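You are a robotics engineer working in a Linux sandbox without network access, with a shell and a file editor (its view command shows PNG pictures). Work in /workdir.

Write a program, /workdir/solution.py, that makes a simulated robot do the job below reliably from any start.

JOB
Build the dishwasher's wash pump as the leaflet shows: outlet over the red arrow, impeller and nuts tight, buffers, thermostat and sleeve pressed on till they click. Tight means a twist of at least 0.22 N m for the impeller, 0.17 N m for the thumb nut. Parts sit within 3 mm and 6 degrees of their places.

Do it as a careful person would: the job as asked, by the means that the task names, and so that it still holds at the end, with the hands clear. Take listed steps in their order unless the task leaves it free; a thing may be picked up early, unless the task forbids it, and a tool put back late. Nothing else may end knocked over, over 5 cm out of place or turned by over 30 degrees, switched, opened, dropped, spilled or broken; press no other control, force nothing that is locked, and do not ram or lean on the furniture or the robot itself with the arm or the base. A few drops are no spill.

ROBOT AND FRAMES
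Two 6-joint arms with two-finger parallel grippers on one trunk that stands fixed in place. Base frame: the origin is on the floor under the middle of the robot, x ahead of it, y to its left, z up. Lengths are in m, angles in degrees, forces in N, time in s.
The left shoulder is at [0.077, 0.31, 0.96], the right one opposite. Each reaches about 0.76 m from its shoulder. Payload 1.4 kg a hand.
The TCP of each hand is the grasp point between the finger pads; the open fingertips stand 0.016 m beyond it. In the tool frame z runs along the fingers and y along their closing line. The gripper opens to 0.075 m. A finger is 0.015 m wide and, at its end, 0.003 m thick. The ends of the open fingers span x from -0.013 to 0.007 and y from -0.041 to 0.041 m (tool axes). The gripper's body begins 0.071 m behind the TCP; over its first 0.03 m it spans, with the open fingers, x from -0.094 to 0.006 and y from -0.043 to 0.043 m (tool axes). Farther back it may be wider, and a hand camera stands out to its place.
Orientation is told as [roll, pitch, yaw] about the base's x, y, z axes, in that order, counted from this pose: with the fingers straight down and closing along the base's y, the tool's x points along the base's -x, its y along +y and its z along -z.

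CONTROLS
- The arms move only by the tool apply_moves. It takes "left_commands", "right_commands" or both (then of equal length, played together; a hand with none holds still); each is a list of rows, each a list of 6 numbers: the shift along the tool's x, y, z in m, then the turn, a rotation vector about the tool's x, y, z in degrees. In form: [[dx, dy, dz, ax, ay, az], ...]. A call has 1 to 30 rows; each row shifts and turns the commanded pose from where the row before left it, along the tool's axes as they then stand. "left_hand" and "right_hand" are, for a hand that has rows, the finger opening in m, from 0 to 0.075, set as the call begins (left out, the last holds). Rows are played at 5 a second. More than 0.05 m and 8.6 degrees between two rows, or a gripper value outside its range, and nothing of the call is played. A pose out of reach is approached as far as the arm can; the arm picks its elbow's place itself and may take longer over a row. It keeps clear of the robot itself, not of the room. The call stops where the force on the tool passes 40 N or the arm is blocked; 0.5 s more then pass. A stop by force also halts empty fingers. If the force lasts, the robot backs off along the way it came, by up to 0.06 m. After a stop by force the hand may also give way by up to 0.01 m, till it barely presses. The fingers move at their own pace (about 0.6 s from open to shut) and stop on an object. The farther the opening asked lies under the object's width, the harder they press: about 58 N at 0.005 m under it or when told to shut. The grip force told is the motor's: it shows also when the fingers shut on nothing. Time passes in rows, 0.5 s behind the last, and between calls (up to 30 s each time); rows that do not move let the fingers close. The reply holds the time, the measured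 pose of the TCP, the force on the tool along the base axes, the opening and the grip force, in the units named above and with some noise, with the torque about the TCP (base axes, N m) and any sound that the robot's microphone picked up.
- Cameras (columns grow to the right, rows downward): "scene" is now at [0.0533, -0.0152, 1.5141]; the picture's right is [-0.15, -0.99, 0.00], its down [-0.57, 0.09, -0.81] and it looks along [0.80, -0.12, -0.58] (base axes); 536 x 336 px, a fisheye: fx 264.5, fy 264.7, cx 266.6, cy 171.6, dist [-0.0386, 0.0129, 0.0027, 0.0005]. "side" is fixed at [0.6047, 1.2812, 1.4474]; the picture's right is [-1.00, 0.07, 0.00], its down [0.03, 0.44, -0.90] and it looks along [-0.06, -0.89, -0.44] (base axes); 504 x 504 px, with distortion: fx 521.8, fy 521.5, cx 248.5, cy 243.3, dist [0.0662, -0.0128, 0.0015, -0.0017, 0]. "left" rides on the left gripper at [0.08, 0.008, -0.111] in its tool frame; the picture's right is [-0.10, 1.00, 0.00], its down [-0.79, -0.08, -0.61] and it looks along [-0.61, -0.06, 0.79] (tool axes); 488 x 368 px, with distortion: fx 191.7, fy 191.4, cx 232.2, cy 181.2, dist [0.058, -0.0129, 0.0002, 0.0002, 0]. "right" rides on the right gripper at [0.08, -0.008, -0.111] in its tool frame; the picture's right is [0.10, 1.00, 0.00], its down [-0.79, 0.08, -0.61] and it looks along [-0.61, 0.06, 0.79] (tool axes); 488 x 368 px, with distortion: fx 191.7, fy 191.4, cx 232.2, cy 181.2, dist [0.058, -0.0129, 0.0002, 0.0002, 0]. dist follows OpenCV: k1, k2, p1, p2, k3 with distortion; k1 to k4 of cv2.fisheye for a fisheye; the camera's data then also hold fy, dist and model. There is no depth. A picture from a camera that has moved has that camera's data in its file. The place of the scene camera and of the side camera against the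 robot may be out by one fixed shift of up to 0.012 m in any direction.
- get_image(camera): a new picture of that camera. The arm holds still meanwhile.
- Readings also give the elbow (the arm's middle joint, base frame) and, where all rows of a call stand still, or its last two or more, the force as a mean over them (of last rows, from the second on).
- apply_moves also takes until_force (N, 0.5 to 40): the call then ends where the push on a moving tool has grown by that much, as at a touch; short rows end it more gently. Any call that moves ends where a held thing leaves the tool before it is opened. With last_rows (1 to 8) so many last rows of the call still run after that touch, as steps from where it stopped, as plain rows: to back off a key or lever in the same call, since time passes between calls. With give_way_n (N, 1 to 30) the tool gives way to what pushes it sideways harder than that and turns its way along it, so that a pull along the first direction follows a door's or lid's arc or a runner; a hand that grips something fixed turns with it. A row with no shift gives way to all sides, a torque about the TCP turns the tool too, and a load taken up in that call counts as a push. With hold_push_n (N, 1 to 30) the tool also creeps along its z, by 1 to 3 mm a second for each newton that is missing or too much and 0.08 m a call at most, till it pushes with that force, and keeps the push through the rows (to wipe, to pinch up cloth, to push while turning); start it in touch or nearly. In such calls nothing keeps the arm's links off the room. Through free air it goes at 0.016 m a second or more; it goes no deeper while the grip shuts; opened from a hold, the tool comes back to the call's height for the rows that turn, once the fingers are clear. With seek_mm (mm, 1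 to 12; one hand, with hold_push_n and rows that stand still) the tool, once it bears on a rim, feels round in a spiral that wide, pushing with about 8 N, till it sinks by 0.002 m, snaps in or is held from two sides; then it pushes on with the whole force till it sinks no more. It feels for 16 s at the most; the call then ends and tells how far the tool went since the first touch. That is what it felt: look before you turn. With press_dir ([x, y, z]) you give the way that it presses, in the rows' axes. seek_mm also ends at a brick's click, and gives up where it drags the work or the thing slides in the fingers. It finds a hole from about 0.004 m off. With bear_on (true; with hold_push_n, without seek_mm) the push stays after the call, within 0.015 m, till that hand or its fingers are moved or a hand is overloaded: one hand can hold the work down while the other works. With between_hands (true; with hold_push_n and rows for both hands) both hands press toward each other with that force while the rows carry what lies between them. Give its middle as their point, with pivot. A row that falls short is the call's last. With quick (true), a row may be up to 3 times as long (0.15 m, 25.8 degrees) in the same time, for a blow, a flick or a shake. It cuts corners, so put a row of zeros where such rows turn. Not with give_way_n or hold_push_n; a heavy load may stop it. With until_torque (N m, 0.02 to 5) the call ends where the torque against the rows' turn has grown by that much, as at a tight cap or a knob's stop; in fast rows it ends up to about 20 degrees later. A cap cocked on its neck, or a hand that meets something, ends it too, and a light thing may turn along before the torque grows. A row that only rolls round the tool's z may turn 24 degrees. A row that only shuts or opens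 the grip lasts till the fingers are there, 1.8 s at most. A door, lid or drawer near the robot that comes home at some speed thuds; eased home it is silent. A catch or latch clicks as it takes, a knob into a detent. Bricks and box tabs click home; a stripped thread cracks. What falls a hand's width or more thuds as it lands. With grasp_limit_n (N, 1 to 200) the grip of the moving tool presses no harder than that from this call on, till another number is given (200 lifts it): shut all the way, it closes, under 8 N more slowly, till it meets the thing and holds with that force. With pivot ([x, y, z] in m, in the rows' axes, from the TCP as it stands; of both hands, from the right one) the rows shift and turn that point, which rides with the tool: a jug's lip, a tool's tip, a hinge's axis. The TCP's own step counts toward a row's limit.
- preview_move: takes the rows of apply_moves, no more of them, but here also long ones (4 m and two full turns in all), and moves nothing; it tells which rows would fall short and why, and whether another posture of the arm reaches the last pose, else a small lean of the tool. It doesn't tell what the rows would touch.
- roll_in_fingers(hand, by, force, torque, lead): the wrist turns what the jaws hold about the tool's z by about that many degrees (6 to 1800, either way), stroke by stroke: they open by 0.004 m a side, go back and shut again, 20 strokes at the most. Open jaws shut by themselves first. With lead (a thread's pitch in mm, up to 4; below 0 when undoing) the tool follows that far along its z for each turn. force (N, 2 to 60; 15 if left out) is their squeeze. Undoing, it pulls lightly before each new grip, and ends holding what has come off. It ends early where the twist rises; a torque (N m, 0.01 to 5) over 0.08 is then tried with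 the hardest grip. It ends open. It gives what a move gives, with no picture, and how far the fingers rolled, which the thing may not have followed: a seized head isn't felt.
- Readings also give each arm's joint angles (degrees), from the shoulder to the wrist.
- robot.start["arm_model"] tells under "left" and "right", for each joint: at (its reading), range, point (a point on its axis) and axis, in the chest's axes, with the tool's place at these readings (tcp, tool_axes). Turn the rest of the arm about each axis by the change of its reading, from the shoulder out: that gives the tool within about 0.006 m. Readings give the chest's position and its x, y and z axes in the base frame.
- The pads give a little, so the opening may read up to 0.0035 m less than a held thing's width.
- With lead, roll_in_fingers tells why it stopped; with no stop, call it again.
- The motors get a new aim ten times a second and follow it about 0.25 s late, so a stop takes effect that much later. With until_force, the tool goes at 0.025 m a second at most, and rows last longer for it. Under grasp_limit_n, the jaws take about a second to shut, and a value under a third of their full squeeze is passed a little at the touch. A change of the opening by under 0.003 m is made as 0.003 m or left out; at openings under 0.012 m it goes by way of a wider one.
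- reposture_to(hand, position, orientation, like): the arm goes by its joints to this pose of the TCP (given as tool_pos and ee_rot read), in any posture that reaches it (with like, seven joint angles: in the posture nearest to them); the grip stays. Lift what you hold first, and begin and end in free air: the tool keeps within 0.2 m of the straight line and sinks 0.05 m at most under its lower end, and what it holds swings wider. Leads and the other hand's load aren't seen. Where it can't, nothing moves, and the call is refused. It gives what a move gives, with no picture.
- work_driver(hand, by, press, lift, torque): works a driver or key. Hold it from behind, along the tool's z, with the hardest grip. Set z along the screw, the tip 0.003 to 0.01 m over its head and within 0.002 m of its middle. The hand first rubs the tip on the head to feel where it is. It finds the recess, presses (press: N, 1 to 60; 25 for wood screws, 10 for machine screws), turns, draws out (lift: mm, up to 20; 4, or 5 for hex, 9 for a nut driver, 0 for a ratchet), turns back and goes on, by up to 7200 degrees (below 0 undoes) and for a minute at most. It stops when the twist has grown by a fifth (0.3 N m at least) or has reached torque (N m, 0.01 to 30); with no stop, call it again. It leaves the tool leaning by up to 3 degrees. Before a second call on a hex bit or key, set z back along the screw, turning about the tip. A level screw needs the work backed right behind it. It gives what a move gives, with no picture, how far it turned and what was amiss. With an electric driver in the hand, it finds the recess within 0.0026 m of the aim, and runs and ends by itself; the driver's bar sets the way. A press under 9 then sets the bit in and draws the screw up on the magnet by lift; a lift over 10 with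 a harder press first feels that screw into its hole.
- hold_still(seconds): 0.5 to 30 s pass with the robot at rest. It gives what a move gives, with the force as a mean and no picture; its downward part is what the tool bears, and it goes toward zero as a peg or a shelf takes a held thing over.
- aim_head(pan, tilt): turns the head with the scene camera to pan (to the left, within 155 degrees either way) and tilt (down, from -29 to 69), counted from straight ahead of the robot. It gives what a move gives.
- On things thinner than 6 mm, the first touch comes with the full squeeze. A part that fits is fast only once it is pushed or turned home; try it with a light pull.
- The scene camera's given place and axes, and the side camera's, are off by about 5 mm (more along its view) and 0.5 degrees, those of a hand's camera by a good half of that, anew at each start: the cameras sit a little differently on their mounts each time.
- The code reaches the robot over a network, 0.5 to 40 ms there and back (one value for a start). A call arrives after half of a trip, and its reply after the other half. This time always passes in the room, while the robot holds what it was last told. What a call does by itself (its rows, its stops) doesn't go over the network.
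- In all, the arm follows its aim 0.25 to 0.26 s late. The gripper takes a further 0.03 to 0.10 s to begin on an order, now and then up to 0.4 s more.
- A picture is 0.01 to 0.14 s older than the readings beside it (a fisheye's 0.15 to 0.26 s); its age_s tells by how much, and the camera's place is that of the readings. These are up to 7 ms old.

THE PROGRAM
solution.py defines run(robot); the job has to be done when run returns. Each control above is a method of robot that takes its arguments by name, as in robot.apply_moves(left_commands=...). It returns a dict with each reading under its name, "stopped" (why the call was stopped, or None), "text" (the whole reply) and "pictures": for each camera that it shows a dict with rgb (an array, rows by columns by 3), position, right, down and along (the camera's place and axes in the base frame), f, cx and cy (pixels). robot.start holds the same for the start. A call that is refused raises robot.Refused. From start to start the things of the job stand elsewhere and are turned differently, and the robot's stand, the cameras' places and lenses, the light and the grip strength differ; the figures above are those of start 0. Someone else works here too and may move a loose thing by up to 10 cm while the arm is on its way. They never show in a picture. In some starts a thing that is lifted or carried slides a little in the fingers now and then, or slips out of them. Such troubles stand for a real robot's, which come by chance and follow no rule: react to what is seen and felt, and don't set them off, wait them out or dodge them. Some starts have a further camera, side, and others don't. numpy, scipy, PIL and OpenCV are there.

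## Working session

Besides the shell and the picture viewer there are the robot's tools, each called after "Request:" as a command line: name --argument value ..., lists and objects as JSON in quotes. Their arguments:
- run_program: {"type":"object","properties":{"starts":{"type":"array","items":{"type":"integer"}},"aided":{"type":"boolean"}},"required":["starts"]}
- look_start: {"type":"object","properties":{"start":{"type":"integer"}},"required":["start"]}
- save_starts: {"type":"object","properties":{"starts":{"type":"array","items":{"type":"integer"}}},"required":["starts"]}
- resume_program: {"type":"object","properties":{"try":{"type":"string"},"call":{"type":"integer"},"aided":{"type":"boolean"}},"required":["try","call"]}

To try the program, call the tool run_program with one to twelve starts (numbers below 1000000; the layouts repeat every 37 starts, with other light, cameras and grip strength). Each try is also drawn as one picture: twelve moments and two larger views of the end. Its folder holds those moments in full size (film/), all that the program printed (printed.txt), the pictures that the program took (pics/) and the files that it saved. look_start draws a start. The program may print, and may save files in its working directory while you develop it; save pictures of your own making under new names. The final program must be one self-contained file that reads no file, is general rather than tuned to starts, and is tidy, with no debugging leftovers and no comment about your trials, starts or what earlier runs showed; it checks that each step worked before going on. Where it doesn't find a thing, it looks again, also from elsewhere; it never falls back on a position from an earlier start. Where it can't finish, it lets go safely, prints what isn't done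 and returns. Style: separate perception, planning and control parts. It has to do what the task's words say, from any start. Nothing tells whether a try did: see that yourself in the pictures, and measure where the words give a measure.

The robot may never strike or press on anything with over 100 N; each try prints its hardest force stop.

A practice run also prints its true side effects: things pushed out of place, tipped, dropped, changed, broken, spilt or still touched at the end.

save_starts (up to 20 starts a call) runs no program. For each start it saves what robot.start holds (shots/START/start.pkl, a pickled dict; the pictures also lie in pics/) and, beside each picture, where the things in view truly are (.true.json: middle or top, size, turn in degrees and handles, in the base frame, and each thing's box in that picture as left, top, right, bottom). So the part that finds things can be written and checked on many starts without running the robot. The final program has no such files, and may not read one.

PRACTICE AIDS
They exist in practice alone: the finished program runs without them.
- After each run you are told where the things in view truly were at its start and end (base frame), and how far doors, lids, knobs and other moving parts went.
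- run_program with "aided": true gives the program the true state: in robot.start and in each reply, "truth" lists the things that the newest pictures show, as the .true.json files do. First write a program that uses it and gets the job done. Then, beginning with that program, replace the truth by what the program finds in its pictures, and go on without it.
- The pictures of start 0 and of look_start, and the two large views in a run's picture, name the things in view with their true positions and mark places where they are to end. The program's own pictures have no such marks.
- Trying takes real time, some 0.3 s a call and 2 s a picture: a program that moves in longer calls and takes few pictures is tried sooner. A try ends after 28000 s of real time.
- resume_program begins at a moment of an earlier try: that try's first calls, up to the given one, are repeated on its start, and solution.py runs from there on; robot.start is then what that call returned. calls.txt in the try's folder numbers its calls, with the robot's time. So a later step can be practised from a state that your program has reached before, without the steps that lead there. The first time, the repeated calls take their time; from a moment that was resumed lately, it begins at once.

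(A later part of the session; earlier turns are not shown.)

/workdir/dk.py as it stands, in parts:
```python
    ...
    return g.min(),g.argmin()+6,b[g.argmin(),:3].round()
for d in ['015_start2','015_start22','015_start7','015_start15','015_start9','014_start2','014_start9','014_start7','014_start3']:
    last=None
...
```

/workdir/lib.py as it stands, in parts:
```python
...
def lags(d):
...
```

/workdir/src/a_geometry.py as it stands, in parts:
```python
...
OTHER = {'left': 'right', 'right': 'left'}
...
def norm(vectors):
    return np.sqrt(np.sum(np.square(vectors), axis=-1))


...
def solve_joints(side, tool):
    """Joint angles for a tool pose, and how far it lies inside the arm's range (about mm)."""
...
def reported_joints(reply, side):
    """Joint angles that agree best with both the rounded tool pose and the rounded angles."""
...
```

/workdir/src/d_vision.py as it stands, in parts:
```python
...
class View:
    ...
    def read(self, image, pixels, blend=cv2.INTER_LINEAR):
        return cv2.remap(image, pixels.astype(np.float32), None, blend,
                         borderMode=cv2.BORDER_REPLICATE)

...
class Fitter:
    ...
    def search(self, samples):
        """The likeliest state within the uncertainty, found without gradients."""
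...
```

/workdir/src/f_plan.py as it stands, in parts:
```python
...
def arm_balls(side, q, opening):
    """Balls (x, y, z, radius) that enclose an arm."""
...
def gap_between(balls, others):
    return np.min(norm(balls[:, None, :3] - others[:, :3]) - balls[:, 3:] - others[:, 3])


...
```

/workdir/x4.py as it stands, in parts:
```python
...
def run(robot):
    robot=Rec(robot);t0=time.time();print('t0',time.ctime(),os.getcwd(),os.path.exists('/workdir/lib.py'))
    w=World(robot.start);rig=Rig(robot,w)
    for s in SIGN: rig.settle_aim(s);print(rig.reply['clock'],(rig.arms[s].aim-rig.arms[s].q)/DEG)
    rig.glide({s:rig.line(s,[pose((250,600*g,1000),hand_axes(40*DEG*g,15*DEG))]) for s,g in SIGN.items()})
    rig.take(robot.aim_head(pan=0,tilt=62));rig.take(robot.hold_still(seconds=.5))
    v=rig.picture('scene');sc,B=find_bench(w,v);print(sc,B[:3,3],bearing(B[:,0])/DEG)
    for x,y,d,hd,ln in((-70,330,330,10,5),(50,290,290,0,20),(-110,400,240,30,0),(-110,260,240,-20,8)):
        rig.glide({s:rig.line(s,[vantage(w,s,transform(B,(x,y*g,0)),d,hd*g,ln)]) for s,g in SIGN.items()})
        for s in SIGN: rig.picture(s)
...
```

```bash
cd /workdir && cat src/i_skills.py; cat lib.py
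```

```text
# =============================================================================================
# Skills: taking, threading, pressing and screwing
# =============================================================================================

LEADING = {'housing': 41.}  # height on a part of the holes that are threaded, if not at its foot
THREADED = 3.2  # depth under its gate from which a part counts as threaded
FIRM_PUSH = 34.  # N as read, for what has to click
SNUG = .17  # N m as read, from which a thread no longer runs freely
TIGHT = {'impeller': .22, 'nut': .17}  # N m
FRICTION_TORQUE = .16  # N m that the arm's friction may add to a reading


class Builder(Mover):
    """What the hands do with the parts."""

    def __init__(self, robot):
        super().__init__(robot)
        self.origins = {}  # where on the bench each part was last taken up

    def approach(self, side, thing, grip, opening, leeway=1.):
        """Brings the fingers down to a pose on a thing that rests somewhere.
        False if the thing turns out to lie elsewhere."""
        world, planned, merit = self.world, self.world.pose(thing), 0

        def miss(height):
            goal = raised(world.pose(thing) @ grip, height)
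            return difference(goal @ pose(PINCH), self.tool(side) @ pose(PINCH))

        def correct(height, tries, free):
            for _ in range(tries):
                twist = miss(height)
                if norm(twist[:2]) < leeway and abs(twist[2]) < 1:
                    break
                self.creep(side, transform(self.tool(side), PINCH), twist * (1, 1, 1, free, free, 0), free=free)

        top = transform(planned, thing.shape.cloud)[:, 2].max()
        clear = max(top + 6 - transform(planned @ grip, PINCH)[2], 9)
        for height, move in ((max(HOVER, clear + 9), self.go), (clear, self.slide)):
            move(side, raised(world.pose(thing) @ grip, height), opening=opening)
            merit = max(merit, self.look(side, thing).get(thing, 0))
            moved = difference(world.pose(thing), planned) if thing.parent else np.full(6, np.inf)
            if norm(moved[:3]) > 12 or norm(moved[3:]) > 15 * DEG or thing is world.motor and merit < SEEN:
                return False
        if merit < GONE:
            return False
        correct(clear - 2, 3, True)
        if leeway < 1:
            self.look(side, thing)
            correct(clear - 4, 3, True)
            correct(max(clear - 8, 0), 1, False)
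        if miss(0)[2] < -3:
            self.slide(side, pose(miss(0)[:3]) @ self.tool(side), .5, free=False)
        leeway = 1.5
        correct(0, 3, False)
        note('at grip', thing.name, miss(0)[:3], miss(0)[3:] / DEG)
        if miss(0)[2] < -3:
            raise Trouble('the fingers came down on something')
        return True

    def pick(self, side, thing, grip):
        """Takes hold of a thing that rests somewhere. False if it turns out to lie elsewhere."""
        opening = opening_for(thing.name)
        if not self.approach(side, thing, grip, opening, min(1., (opening - HOLDS[thing.name].width) / 6)):
            return False
        if thing.parent is self.world.bench:
            self.origins[thing] = thing.local
        self.take_hold(side, thing)
        return True

    def nip(self, side, hold):
        """Closes the fingers just a little into a piece of rubber; returns their opening."""
        asked = wanted = hold.width - hold.nip
        for retry in range(6):
            if retry:
                self.rig.grip(side, hold.width + 3.5)
            width = self.rig.grip(side, asked, hold.squeeze)
            note('nip', asked, width, self.rig.reply[side + '_finger_force'])
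            if abs(width - wanted) < 1:
                break
            asked += .5 * np.sign(wanted - width)
        return width

    def take_hold(self, side, thing):
        """Shuts the fingers on a thing, which centres it between them."""
        world, hand, hold = self.world, self.world.hands[side], HOLDS[thing.name]
        width = self.nip(side, hold) if hold.nip else self.rig.grip(side, 0, hold.squeeze)
        note('gripped', thing.name, width, self.rig.reply[side + '_finger_force'])
        if not max(hold.width - 7, 1) < width < hold.width + 3:
            self.rig.grip(side, opening_for(thing.name))
            raise Trouble('the fingers did not close on the %s' % thing.name)
        hand.width = width
        world.attach(thing, hand)
        world.loosen(thing, np.r_[.4, 2, .2, np.array([2, .5, 2]) * DEG], 6 * DEG)
        if hold.nip:
            thing.shape = thing.shape.squashed(thing.local[1, :3], width / hold.width)
        axis = thing.local[:3, 2]
        level = rotation(np.cross(axis, axis * (1, 0, 1)))
        aside = hold.aside * np.sign(thing.local[1, 3])
        goal = pose(thing.local[:3, 3] * (1, 0, 1) + Y * aside, level @ thing.local[:3, :3])
        world.constrain(thing, hand, goal, [1, 3 if abs(axis[2]) > abs(axis[0]) else 5],
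                        np.array([.2 + .02 * hold.aside, (.5 + .05 * hold.aside) * DEG]))

    def check_hold(self, side, thing, merit=1.):
        """The fingers shut when a part slips out; a lightly nipped one has to be seen."""
        hand = self.world.hands[side]
        if hand.opening < hand.width - 3 or HOLDS[thing.name].nip and merit < GONE * .7:
            raise Slipped('the %s slipped out of the fingers' % thing.name)

    def let_go(self, side, thing, seat):
        """Opens the fingers and leaves a thing where it is on its seat."""
        self.rig.grip(side, min(self.world.hands[side].opening + 10, FULL_OPENING))
        self.leave(thing, seat)

    def leave(self, thing, seat):
        """From now on a thing rests on its seat."""
        world = self.world
        world.attach(thing, seat.base)
        if seat.base is world.bench:
            world.loosen(thing, spread(1, 4, 5, 1))
            world.constrain(thing, seat.base, seat.local, [2, 3, 4], spread(0, .2, .3, 0)[2:5])
        else:
            world.loosen(thing, spread(1.5, 1, 3, .5))
            goal = raised(self.as_turned(thing, seat).local, self.height(thing, seat))
            world.constrain(thing, seat.base, goal, [0, 1, 3, 4], spread(.8, 0, 1.5, 0)[[0, 1, 3, 4]])

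    def as_turned(self, thing, seat):
        """Of a seat's equivalent turns, the one that a thing has now."""
        spin = bearing((inverse(seat.local) @ self.world.relative(thing, seat.base))[:, 0])
        if thing.shape.folds:
            spin = wrap(spin * thing.shape.folds) / -thing.shape.folds + spin
        return seat._replace(local=seat.local @ turned(Z * spin))

    def offset(self, thing, seat, height=0.):
        """The twist that would bring a thing to this height over its seat, and the point on the
        thing for which it is told."""
        lead = pose(Z * LEADING.get(thing.name, 0))
        here = self.world.pose(thing) @ lead
        goal = self.world.pose(seat.base) @ self.as_turned(thing, seat).local
        return difference(raised(goal, height) @ lead, here), here[:3, 3]

    def height(self, thing, seat):
        return -self.offset(thing, seat)[0][2]

    def threaded(self, thing, seat):
        """Is a thing on its way down its seat, so that it can't fall off?"""
        twist = self.offset(thing, seat)[0]
        return (norm(twist[:2]) < 5 and norm(twist[3:]) < 15 * DEG
                and -6 < -twist[2] < (seat.clear if seat.drop else seat.gate - THREADED + 1))

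    def tool_over(self, thing, seat, height):
        """The pose of the hand that holds a thing at this height over its seat."""
        return raised(self.world.pose(seat.base) @ seat.local, height) @ inverse(thing.local)

    def bring(self, side, thing, seat):
        """Carries a held thing over its seat, with the other hand's camera placed to watch.
        True if the motor shows there, or what has been fitted to it."""
        world, other = self.world, OTHER[side]
        tools = [self.tool_over(thing, seat, height) for height in (seat.gate + 3, 0, seat.clear + HOVER)]
        tools += [self.tool_over(thing, seat._replace(local=seat.local @ turned(Z * share * seat.twist)), 0)
                  for share in (.5, 1)]
        lookout = self.planner.lookout(other, thing, tools)
        goals = {side: self.tool_over(thing, seat, seat.clear + 20)}
        if lookout is None or rows_between(lookout, self.tool(other)) > .01:
            goals[other] = self.parking(other) if lookout is None else lookout
        self.go_both(goals)
        self.check_hold(side, thing)
        world.loosen(thing, SLIDE)
        seen = [self.look(camera, thing, world.motor) for camera in SIGN if self.planner.in_sight(camera, thing)]
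        self.check_hold(side, thing, max((merits.get(thing, 0) for merits in seen), default=1))
        twist = self.offset(thing, seat, seat.clear + 20)[0]
        pump = [merits[member] for merits in seen for member in world.family(world.motor)
                if member in merits and member.shape.radius > 30]
        note('brought', twist[:3], twist[3:] / DEG, [fmt(m.get(thing, -1)) for m in seen], [fmt(m) for m in pump])
        if norm(twist[3:]) > 12 * DEG or norm(twist[:3]) > 15:
            raise Trouble('the %s has shifted in the fingers' % thing.name)
        return max(pump, default=1) > GONE

    def steer(self, side, thing, seat, height, free=False):
        """One small move of a held thing toward a height on its seat's axis; how far it is left
        off that axis."""
        radius = 56. * bool(thing.shape.folds and seat.gate)
        twist, point = self.offset(thing, seat, height)
        twist[2] = min(twist[2], max(twist[2] - 1, 0))
        self.creep(side, point, twist, radius, free)
        self.check_hold(side, thing)
        twist = self.offset(thing, seat)[0]
        note('steer', height, 'h', -twist[2], twist[:2], twist[3:] / DEG, self.rig.force(side))
        return np.hypot(norm(twist[:2]), radius * twist[5])

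    def sink(self, side, thing, seat, goal, stride, beyond=4.):
        """Lets a held thing down to a height, in strides so short that the soft arm presses only
        lightly on what stops it. True if it got there."""
        aim = height = self.height(thing, seat)
        while height > goal:
            aim = max(min(aim, height) - stride, goal - beyond, height - max(stride, 5))
            self.steer(side, thing, seat, aim, free=beyond < 2)
            before, height = height, self.height(thing, seat)
            if height > max(before - .5, goal) and before - aim > min(beyond, 4) - .1:
                return False
        return True

    def align(self, side, thing, seat):
        """Brings a held thing exactly onto its seat's axis, a little over the gate."""
        self.sink(side, thing, seat, seat.gate + 9.5, 14, 1.5)
        for height, leeway in ((seat.gate + 5, .6), (seat.gate + 2.2, .3)):
            self.world.loosen(thing, SLIDE / 4)
            self.watch(thing)
            for _ in range(4):
                if self.steer(side, thing, seat, height, free=True) < leeway:
                    break

    def wiggle(self, side, thing, seat, reach):
        """Rubs a held thing to and fro on what it has caught on, till it sinks. True if it did."""
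        start, pull = self.height(thing, seat), 1.2
        lead = transform(thing.local, Z * LEADING.get(thing.name, 0))
        for k in range(12):
            target = polar(reach * (.6 + k / 28), 2.6 * k)
            way = (target + self.offset(thing, seat)[0][:3]) * (1, 1, 0)
            way /= norm(way) + 1e-9
            swing = turned(Z * .4 * DEG * reach * np.sin(1.7 * k) * bool(thing.shape.folds))
            turn = self.as_turned(thing, seat)
            tool = self.tool_over(thing, turn._replace(local=turn.local @ swing), start - 1.5)
            self.push(side, pose(target) @ tool, way * pull - Z * 2, lead)
            self.check_hold(side, thing)
            twist = self.offset(thing, seat)[0]
            note('wiggle', k, 'h', -twist[2], 'at', -twist[:2], 'for', target[:2], 'pull', pull, self.rig.force(side))
            if -twist[2] < start - 2.2:
                return True
            pull = np.clip(pull + .3 * (target + twist[:3]) @ way, 0, 4)
        return False

    def thread(self, side, thing, seat):
        """Gets a held thing onto or into what begins at its seat's gate."""
        for reach in (1.6, 2.2, 1.6, 3.):
            self.align(side, thing, seat)
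            for rubbed in (False, True):
                if self.sink(side, thing, seat, seat.gate - THREADED, 2.5):
                    if rubbed or norm(self.offset(thing, seat)[0][:2]) > 2.5:
                        self.world.loosen(thing, SLIDE)
                        self.watch(thing)
                    if self.threaded(thing, seat):
                        note('THREADED', thing.name)
                        return
                if not self.wiggle(side, thing, seat, reach):
                    break
            self.rig.ease(side)
            self.lift(side, 10, .5)
            self.world.loosen(thing, SLIDE)
        raise Trouble('the %s does not go on' % thing.name)

    def run_down(self, side, thing, seat, loose):
        """Lets a threaded part down as far as it goes; a `loose` one must get to its seat."""
        stride = 5 if HOLDS[thing.name].nip else 8
        for _ in range(4):
            if (self.sink(side, thing, seat, 1.2, stride) or not loose or self.height(thing, seat) < 3.7
                    or not self.wiggle(side, thing, seat, 1.6)):
                break
        note('down', self.height(thing, seat))

    def press(self, side, point, most, way=12.):
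        """Pushes down at a point of the tool, harder and harder till something clicks, the push
        reaches so many newtons, or the tool has come to rest beyond the expected way."""
        rig, start, clicks, force, felt, depth = self.rig, self.tool(side), self.rig.clicks, 3., 0., 0.
        while max(force, felt) < most and rig.clicks == clicks:
            self.push(side, raised(start, -depth - 1.5), -Z * force, point)
            before, depth = depth, max(start[2, 3] - self.tool(side)[2, 3], 0)
            felt, room = norm(rig.force(side)), LONGEST_LEAD / rig.arms[side].lead() - 1
            if way + force / 6 < depth < before + 1.5 or depth > way + 10 or room < .03:
                break
            note('press', force, rig.force(side), difference(self.tool(side), start)[:3], difference(self.tool(side), start)[3:] / DEG)
            force += min(np.clip((most + 2 - felt) / 3, 1, 3.5 if depth < before + 3 else 1), room * force)
        rig.ease(side)
        note('eased', rig.force(side))

    def poke(self, thing, spots, opening, most):
        """Presses on a part with the fingertips."""
        plan = self.planner.touch(thing, spots, opening)
        if plan is None:
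            raise Trouble('the fingers find no way to the %s' % thing.name)
        note('poke', thing.name, plan.side, 'lean', tilt_of(-plan.grip) / DEG)
        side = plan.side
        if self.approach(side, thing, raised(plan.grip, 2.5), opening and opening + 7, .7):
            if opening:
                self.rig.grip(side, opening)
            for depth in (0, 1.5, 3, 4.5):
                here, goal = (tool @ pose(TOE) for tool in (self.tool(side), self.world.pose(thing) @ plan.grip))
                twist = difference(raised(goal, -depth), here) * (1, 1, 1, 0, 0, 0)
                note('feel', depth, twist[:3], self.rig.force(side))
                if depth and twist[2] < -3:
                    break
                self.creep(side, here[:3, 3], twist, free=False)
            self.press(side, TOE, most)
            self.world.loosen(thing, spread(.3, 3, 2, 0))
        return side

    def turn(self, side, path, force):
        """Follows the joint path of a turn while pushing down; the torque that is left at its end."""
        arm = self.rig.arms[side]
        aims = arm.aims_along(path)[0]
        pushing = [aim + arm.lead_for(q, -Z * force, PINCH) for q, aim in zip(path, aims)]
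        self.rig.play({side: pushing + aims[-1:]}, quick=True)
        return self.rig.twist(side)

    def screw(self, side, thing, seat):
        """Screws a held part on, stroke by stroke, and tightens it. The squeeze is such that the
        fingers slip before the thread comes to harm. The hand ends up holding the part."""
        world, rig = self.world, self.rig
        seat, grip = self.as_turned(thing, seat), inverse(thing.local)

        def tool_at(angle, height):
            return raised(world.pose(seat.base) @ seat.local @ turned(Z * angle), height) @ grip

        def arc(start, end, height):
            return [world.joints_for(side, tool_at(start + share * (end - start), height))[0]
                    for share in stations(abs(end - start) / (2.9 * ROW_TURN))]

        low, high = self.planner.twist_range(side, thing, tool_at)
        note('range', low / DEG, high / DEG, 'lean', tilt_of(-self.tool(side)) / DEG)
        if high - low < 35 * DEG:
            raise Trouble('the hand has no room to turn the %s' % thing.name)
        if min(self.planner.arms_gap(side, q) for q in arc(low, high, 0)) < self.planner.arm_gap:
            self.park(OTHER[side])
        angle, total, strokes, snug_turn, torques = 0., 0., 0, 0., [0., 0.]
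        while min(torques[-2:]) < TIGHT[thing.name] + FRICTION_TORQUE:
            if total > 4500 * DEG:
                raise Trouble('the %s does not get tight' % thing.name)
            if angle < low + 5 * DEG:
                if strokes % 3 == 0:
                    self.look(side, thing)
                self.leave(thing, seat)
                rig.glide({side: [rig.arms[side].q] * 2 + arc(angle, high, self.height(thing, seat))},
                          opening=HOLDS[thing.name].width + 9, quick=True)
                self.take_hold(side, thing)
                angle, strokes = high, strokes + 1
            snug = max(torques[-2:]) > SNUG and self.height(thing, seat) < 3.5
            step = min(angle - low, 15 * DEG if snug else np.inf)
            torques.append(self.turn(side, arc(angle, angle - step, self.height(thing, seat) - .5), 2.5 * (not snug)))
            angle, total, snug_turn = angle - step, total + step, snug_turn + step * snug
            note('tighten' if snug else 'turn', total / DEG, 'h', self.height(thing, seat), 'tq', rig.reply[side + '_torque'], 'lag', difference(tool_at(angle, 0), self.tool(side))[[0, 1, 5]] / (1, 1, DEG), 'w', world.hands[side].opening, rig.reply[side + '_finger_force'], true_of(thing))
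            if snug_turn > 240 * DEG and np.mean(torques[-8:]) > TIGHT[thing.name] + FRICTION_TORQUE / 2:
                break
        rig.ease(side)

    def drag(self, side, place):
        """Slides the held motor over the mat to a place, pulling as hard as that takes, and
        upward as well to ease its friction."""
        start = self.tool(side)
        way = (place - self.world.place(self.world.motor)) * (1, 1, 0)
        along, pull, done = way / norm(way), 9., 0.
        for _ in range(40):
            if done > norm(way) - 4 or pull > 19:
                break
            ahead = min(done + 10, norm(way))
            self.push(side, pose(along * ahead) @ start, (along + .7 * Z) * pull, PINCH)
            done = (self.tool(side) - start)[:3, 3] @ along
            pull += np.clip(.2 * (ahead - done), -2, 1.5)
        note('dragged', done, norm(way), pull)
        self.push(side, pose(along * done) @ start, 0 * X, PINCH)

    def put_down(self, side, thing, seat):
        """Sets a held thing down on the bench."""
        self.go(side, self.tool_over(thing, seat, 18))
        self.check_hold(side, thing)
        self.look(side, thing)
        self.sink(side, thing, seat, -1, 6, 3)
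        self.rig.ease(side)
        self.let_go(side, thing, seat)
        self.lift(side, hover_for(thing.name))
        self.look(side, thing)


import glob,pickle,json,sys,time
for _f in sorted(glob.glob('/workdir/src/[a-y]_*.py'))+['/workdir/src/dev.py']: exec(compile(open(_f).read(),_f,'exec'))
np.set_printoptions(precision=2,suppress=True,linewidth=200)
from geo import start,truth,save,tile,loadpic
def overlay(world,view,things,box=None,f=3,gamma=.7,flip=True,dots=True):
    im=(255*(view.rgb/255)**gamma).astype(np.uint8);W,H=view.size
    F=Fitter(world,view);S=F.sample(things);px=np.concatenate([l[0] for l in F.linearise(S,world.state)]) if S else np.zeros((0,2))
    if flip: im=im[::-1,::-1];px=np.array([W-1,H-1])-px
    if box is None: box=(0,0,W,H)
    x0,y0,x1,y1=box;im=cv2.resize(np.ascontiguousarray(im[y0:y1,x0:x1]),None,fx=f,fy=f,interpolation=cv2.INTER_CUBIC)
    if dots:
        for u in (px-[x0,y0]+.5)*f-.5: cv2.circle(im,(int(u[0]*16),int(u[1]*16)),int(5*f+2),(255,0,255),-1,cv2.LINE_AA,4)
    return im
def readlog(d):
    f=open(f'/workdir/runs/{d}/log.pkl','rb');L=[]
    while True:
        try: L.append(pickle.load(f))
        except EOFError: return L
def plot(series,name='v/a.png',n=3,size=(520,360)):
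    ims=[];C=[(200,0,0),(0,140,0),(0,0,220),(200,120,0),(160,0,160),(0,150,150),(90,90,90)]*3
    for title,sets in series:
        im=np.full((size[1],size[0],3),255,np.uint8);A=np.concatenate([np.c_[x,y] for x,y in sets]);lo,hi=A.min(0),A.max(0)+1e-9
        f=lambda p:((p-lo)/(hi-lo)*(size[0]-40,-(size[1]-50))+(20,size[1]-20)).astype(int)
        z=f(np.zeros(2));cv2.line(im,(0,int(z[1])),(size[0],int(z[1])),(200,200,200));cv2.line(im,(int(z[0]),0),(int(z[0]),size[1]),(200,200,200))
        for (x,y),c in zip(sets,C):
            for p in f(np.c_[x,y]): cv2.circle(im,tuple(map(int,p)),2,c,-1)
        cv2.putText(im,f'{title} x[{lo[0]:.2f},{hi[0]:.2f}] y[{lo[1]:.2f},{hi[1]:.2f}]',(4,16),0,.5,(0,0,0));ims.append(im)
    save(name,tile(ims,n))
NAMES={'wash motor':'motor','slinger ring':'slinger','housing gasket':'gasket','pump housing':'housing','motor capacitor':'capacitor','thumb nut':'nut','inlet sleeve':'sleeve','rubber buffer':'buffer'}
def truth_poses(s):
    out=[]
    for t in truth(s%37):
        n=NAMES.get(t['name'],t['name']);c=np.array(t['centre'])*1000;R=rotation(Z*(t['yaw']+90)*DEG)
        if n=='seal plate': c-=R@[10,0,0]
        if n=='housing': c-=R@[10,-7.5,0]
        out.append((n,c,t))
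    return out
class Replay:
    def __init__(s,L): s.L=L;s.start=L[0][2]
def replay(d):
    L=readlog(d);w=World(L[0][2]);rig=Rig(Replay(L),w)
    def pics():
        for name,kw,r in L[1:]:
            if name!='get_image': rig.take(r);continue
            rig.robot.get_image=lambda camera:r
            yield kw['camera'],rig.picture(kw['camera'])
    return w,rig,pics()
def crop(w,v,th,size=200,dots=True,things=None,margin=1.5,gamma=.7):
    c=transform(w.relative(th,v.camera),th.shape.middle);u=v.project(c)
    r=int(np.clip(np.hypot(th.shape.radius,th.shape.height/2)*margin*v.focal[0]/max(c[2],30),12,170));W,H=v.size
    x,y=int(W-1-u[0]),int(H-1-u[1]);x=int(np.clip(x,r,W-r));y=int(np.clip(y,r,H-r));f=size/(2*r)
    im=(255*(v.rgb/255)**gamma).astype(np.uint8)[::-1,::-1];im=cv2.resize(np.ascontiguousarray(im[y-r:y+r,x-r:x+r]),(size,size),interpolation=cv2.INTER_CUBIC)
    F=Fitter(w,v);S=F.sample(things or [th])
    if dots and S:
        for k,l in enumerate(F.linearise(S,w.state)):
            for p in (np.array([W-1,H-1])-l[0]-[x-r,y-r]+.5)*f-.5: cv2.circle(im,(int(p[0]*16),int(p[1]*16)),14,(255,0,255) if S[k].thing is th else (0,255,255),-1,cv2.LINE_AA,4)
    return im
def lags(d):
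    L=readlog(d);cmd={h:reported_tool(L[0][2],h) for h in SIGN}
    for n,(name,kw,r) in enumerate(L[1:],1):
        if name=='reposture_to': cmd[kw['hand']]=pose(np.array(kw['position'])*1000,Rotation.from_euler('xyz',kw['orientation'],degrees=True).as_matrix()@FINGERS_DOWN)
        if name!='apply_moves': continue
        for h in SIGN:
            if h+'_commands' in kw:
                for row in kw[h+'_commands']: cmd[h]=cmd[h]@pose(np.array(row[:3])*1000,rotation(np.array(row[3:])*DEG))
                yield n,h,cmd[h],r
def looks(d):
    L=readlog(d);f=open(f'/workdir/runs/{d}/looks.pkl','rb');w=World(start(int(d.split('start')[1])%37) if 'pictures' not in L[0][2] or len(L[0][2]['pictures'])<3 else L[0][2])
    while True:
        try: n,cam,wanted,a,b=pickle.load(f)
        except EOFError: return
        b['cov']=a['cov'];yield n,w,(lambda:View(L[n][2]['pictures'][cam],w.cameras[cam])),[w.things[k] for k in wanted],a,b
def show(items,size=260,n=6,name='v/a.png',raw=False,margin=1.5):
    ims=[]
    for d,ns in items:
        for k,w,v,wanted,a,b in looks(d):
            if k in ns and wanted:
                load_world(w,b);v=v();th=wanted[0]
                if th.parent is None: load_world(w,a)
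                if raw: ims.append(crop(w,v,th,size,False,margin=margin))
                ims.append(crop(w,v,th,size,things=w.found(),margin=margin));cv2.putText(ims[-1],f'{d[9:]}:{k}{v.camera.name[0]}',(3,14),0,.5,(255,255,0))
    save(name,tile(ims,n))
def upright(w,v,th,size=300,margin=1.35,dots=True,gamma=.6,things=None):
    # virtual pinhole looking at the part, its axis up
    C=w.relative(th,v.camera);m=transform(C,th.shape.middle);z=m/norm(m);up=C[:3,2]-z*(C[:3,2]@z);up/=norm(up);x=np.cross(z,up);R=np.c_[x,-up,z]
    half=np.hypot(th.shape.radius,th.shape.height/2)*margin/norm(m);g=(np.arange(size)+.5)/size*2-1
    rays=np.stack(np.meshgrid(g*half,g*half,1.),-1)[:,:,0]@R.T*100
    im=(255*(np.clip(v.read(v.rgb,v.project(rays),cv2.INTER_CUBIC),0,255)/255)**gamma).astype(np.uint8)
    if dots:
        for S in Fitter(w,v).sample(things or [th]):
            p=transform(w.relative(S.thing,v.camera),S.points)@R
            for u in (p[:,:2]/p[:,2:]/half+1)/2*size-.5: cv2.circle(im,(int(u[0]*16),int(u[1]*16)),14,(255,0,255) if S.thing is th else (0,255,255),-1,cv2.LINE_AA,4)
    cv2.putText(im,f'{size/2/half/norm(m):.1f}px/mm',(3,size-5),0,.4,(255,255,0))
    return im
def ups(items,size=300,n=4,name='v/a.png',raw=True,dots=True,margin=1.3,gamma=.6):
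    ims=[]
    for d,ns in items:
        for k,w,v,wanted,a,b in looks(d):
            if k in ns and wanted:
                load_world(w,b);v=v();th=wanted[0]
                if th.parent is None: load_world(w,a)
                for o in [False]*raw+[True]*dots: ims.append(upright(w,v,th,size,margin,o,gamma,w.found()))
                cv2.putText(ims[-1],f'{d[9:]}:{k}{v.camera.name[0]}',(3,14),0,.5,(255,255,0))
    save(name,tile(ims,n))
def spot(w,v,base,p,half=14,size=240,dots=False,gamma=.6):
    th=Node.__new__(Node);th.name='x';th.parent=base;th.local=pose(np.subtract(p,(0,0,half/2)));th.slots=w.floor.slots;th.shape=Shape([Tube(0,half*.86,0,half)])
    return upright(w,v,th,size,1,dots,gamma,w.found())
def spots(items,p,half=14,size=240,n=6,dots=False,name='v/a.png'):
    ims=[]
    for d,ns in items:
        for k,w,v,wanted,a,b in looks(d):
            if k in ns:
                load_world(w,b);v=v()
                for o in {False,dots}: ims.append(spot(w,v,w.motor,p,half,size,o))
                cv2.putText(ims[-1],f'{d[9:]}:{k}{v.camera.name[0]}',(3,14),0,.5,(255,255,0))
    if name: save(name,tile(ims,n))
    return ims
def fulls(items,f=1.05,n=3,name='v/a.png',dots=True):
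    ims=[]
    for d,ns in items:
        for k,w,v,wanted,a,b in looks(d):
            if k in ns:
                load_world(w,b);v=v();ims.append(overlay(w,v,w.found(),None,f,dots=dots));cv2.putText(ims[-1],f'{d[9:]}:{k}{v.camera.name[0]}',(3,14),0,.5,(255,255,0))
            if k>=max(ns): break
    save(name,tile(ims,n))
```

```bash
cd /workdir && ls runs | tail -22 | tr '\n' ' '; ls *.py | tr '\n' ' '; echo; cat > /tmp/st.py <<'E'
import re,glob,collections
S=collections.defaultdict(list)
for f in sorted(glob.glob('/workdir/runs/01[2-5]*/notes.txt')):
    side=name=None
    for l in open(f):
        m=re.search(r'plan (.*) (left|right) ',l)
        if m: name,side=m.group(1),m.group(2)
        m=re.search(r"brought .*?\] .*?\] (\[.*?\])",l)
        if m:
            v=[float(x) for x in eval(m.group(1))]
            if len(v)==2: S[name].append((v[side=='right'],v[side=='left']))
            else: S[name].append((v[0] if v else -1,-2))
for k,v in S.items(): print(k,'own',' '.join(f'{a:.2f}' for a,b in v),'| other',' '.join(f'{b:.2f}' for a,b in v))
E
python /tmp/st.py; cat > /tmp/deck.py <<'E'
exec(open('/workdir/lib.py').read())
for n,h,cmd,r in lags('015_start22'):
    if 'meet' in r['text'] or 'meet' in str(r.keys()):
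        q=solve_joints(h,cmd)[0];b=arm_balls(h,q,30)[8:]
        g=lambda b:(norm(np.maximum(abs(b[:,:3]-(0,0,828.5))-(155,430,33.5),0))-b[:,3]).min()
        print(n,h,'aim deck',g(b),'real',g(arm_balls(h,reported_joints(r,h),30)[8:]),'other',gap_between(arm_balls(h,q,30),arm_balls(OTHER[h],reported_joints(r,OTHER[h]),75)))
E
export OMP_NUM_THREADS=1 OPENBLAS_NUM_THREADS=1; python /tmp/deck.py
```

```text
011_start15 011_start21 011_start3 011_start4 011_start7 012_start15 012_start2 012_start3 012_start7 013_start15 013_start4 013_start9 014_start15 014_start2 014_start3 014_start7 014_start9 015_start15 015_start2 015_start22 015_start7 015_start9 an1.py an2.py ba0.py cal1.py col1.py dbg1.py det1.py det2.py df2.py df3.py dimfit.py dims.py dk.py dr.py e1.py e2.py ed.py fake.py fing.py g1.py g2.py geo.py lib.py m1.py m2.py pl1.py q1.py solution.py t1.py t2.py t3.py t4.py tab.py v1.py x2.py x3.py x4.py x5.py x6.py x7.py xc.py 
seal plate own 0.53 0.51 0.53 0.48 0.48 0.49 0.56 0.47 0.56 0.53 0.48 0.51 0.50 0.57 | other 0.47 0.49 0.47 0.41 0.24 0.43 0.39 0.45 0.18 0.45 0.40 0.49 0.52 0.45
seal seat own 0.25 0.51 0.32 0.42 0.27 0.30 0.38 | other 0.23 0.37 0.66 0.39 0.61 0.28 0.25
spring seal own 0.48 0.43 0.49 0.32 0.36 0.33 0.54 0.50 0.53 0.48 | other 0.34 0.70 0.29 0.71 0.56 0.60 0.46 0.44 0.33 0.44
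impeller own 0.51 0.48 0.47 0.48 0.38 0.37 0.48 | other 0.34 0.40 0.31 0.38 0.42 0.63 0.54
gasket own 0.52 0.54 0.51 0.48 0.48 0.42 0.36 0.45 0.56 0.51 0.58 | other 0.60 0.56 0.49 0.46 0.49 0.47 0.44 0.37 0.44 0.59 0.51
buffer own 0.20 0.21 0.24 0.39 0.22 0.19 0.22 0.31 0.13 0.38 0.40 0.40 | other 0.20 0.55 0.32 0.35 0.53 0.22 0.22 0.07 0.60 0.10 0.56 0.57
capacitor own 0.23 0.46 0.12 0.32 0.39 0.27 | other 0.45 0.21 0.52 0.63 0.44 0.57
heater tube own 0.56 0.42 0.58 0.63 0.55 0.62 0.56 | other 0.48 0.48 0.35 0.62 0.40 0.49 0.44
guide ring own 0.57 0.52 0.47 0.41 0.51 0.61 | other 0.35 0.29 0.26 0.31 0.14 0.27
housing own 0.37 0.39 0.31 0.50 0.35 0.43 0.52 0.43 0.41 0.30 0.38 0.50 | other 0.41 0.44 0.59 0.29 0.40 0.52 0.42 0.59 0.44 0.29 0.56 0.45
slinger own 0.68 0.32 0.37 0.60 0.53 0.53 0.51 0.62 | other 0.22 0.28 0.55 0.46 0.30 0.49 -1.00 0.47
thermostat own 0.33 0.27 0.41 0.29 0.31 | other 0.47 0.57 0.46 0.53 0.52
nut own 0.55 0.56 0.63 0.65 0.66 0.65 0.61 0.49 0.38 0.33 0.59 0.60 0.46 0.73 0.72 0.38 0.56 0.64 0.70 0.49 | other 0.29 0.35 0.46 0.34 0.41 0.39 0.29 0.30 0.21 0.32 0.41 0.31 0.35 0.64 0.68 0.39 0.41 -1.00 0.42 0.46
sleeve own 0.20 0.57 0.57 0.64 | other 0.12 0.49 0.55 0.65
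clamp ring own 0.52 0.72 | other 0.37 0.49
135 right aim deck 7.998007739544306 real 119.28141389123508 other 23.798553818235362
190 left aim deck -8.669729789789436 real 38.563849956295925 other 108.33546440530802
222 left aim deck -8.395854600783437 real 32.85652498503822 other 424.7232792386426
289 left aim deck -7.38988710141399 real 24.415810811394238 other 436.0178082107581
311 left aim deck -16.320047796007323 real 36.898764754028264 other 458.89565668991725
337 left aim deck -7.649395534332285 real 20.01037389065172 other 432.54728426001236
```

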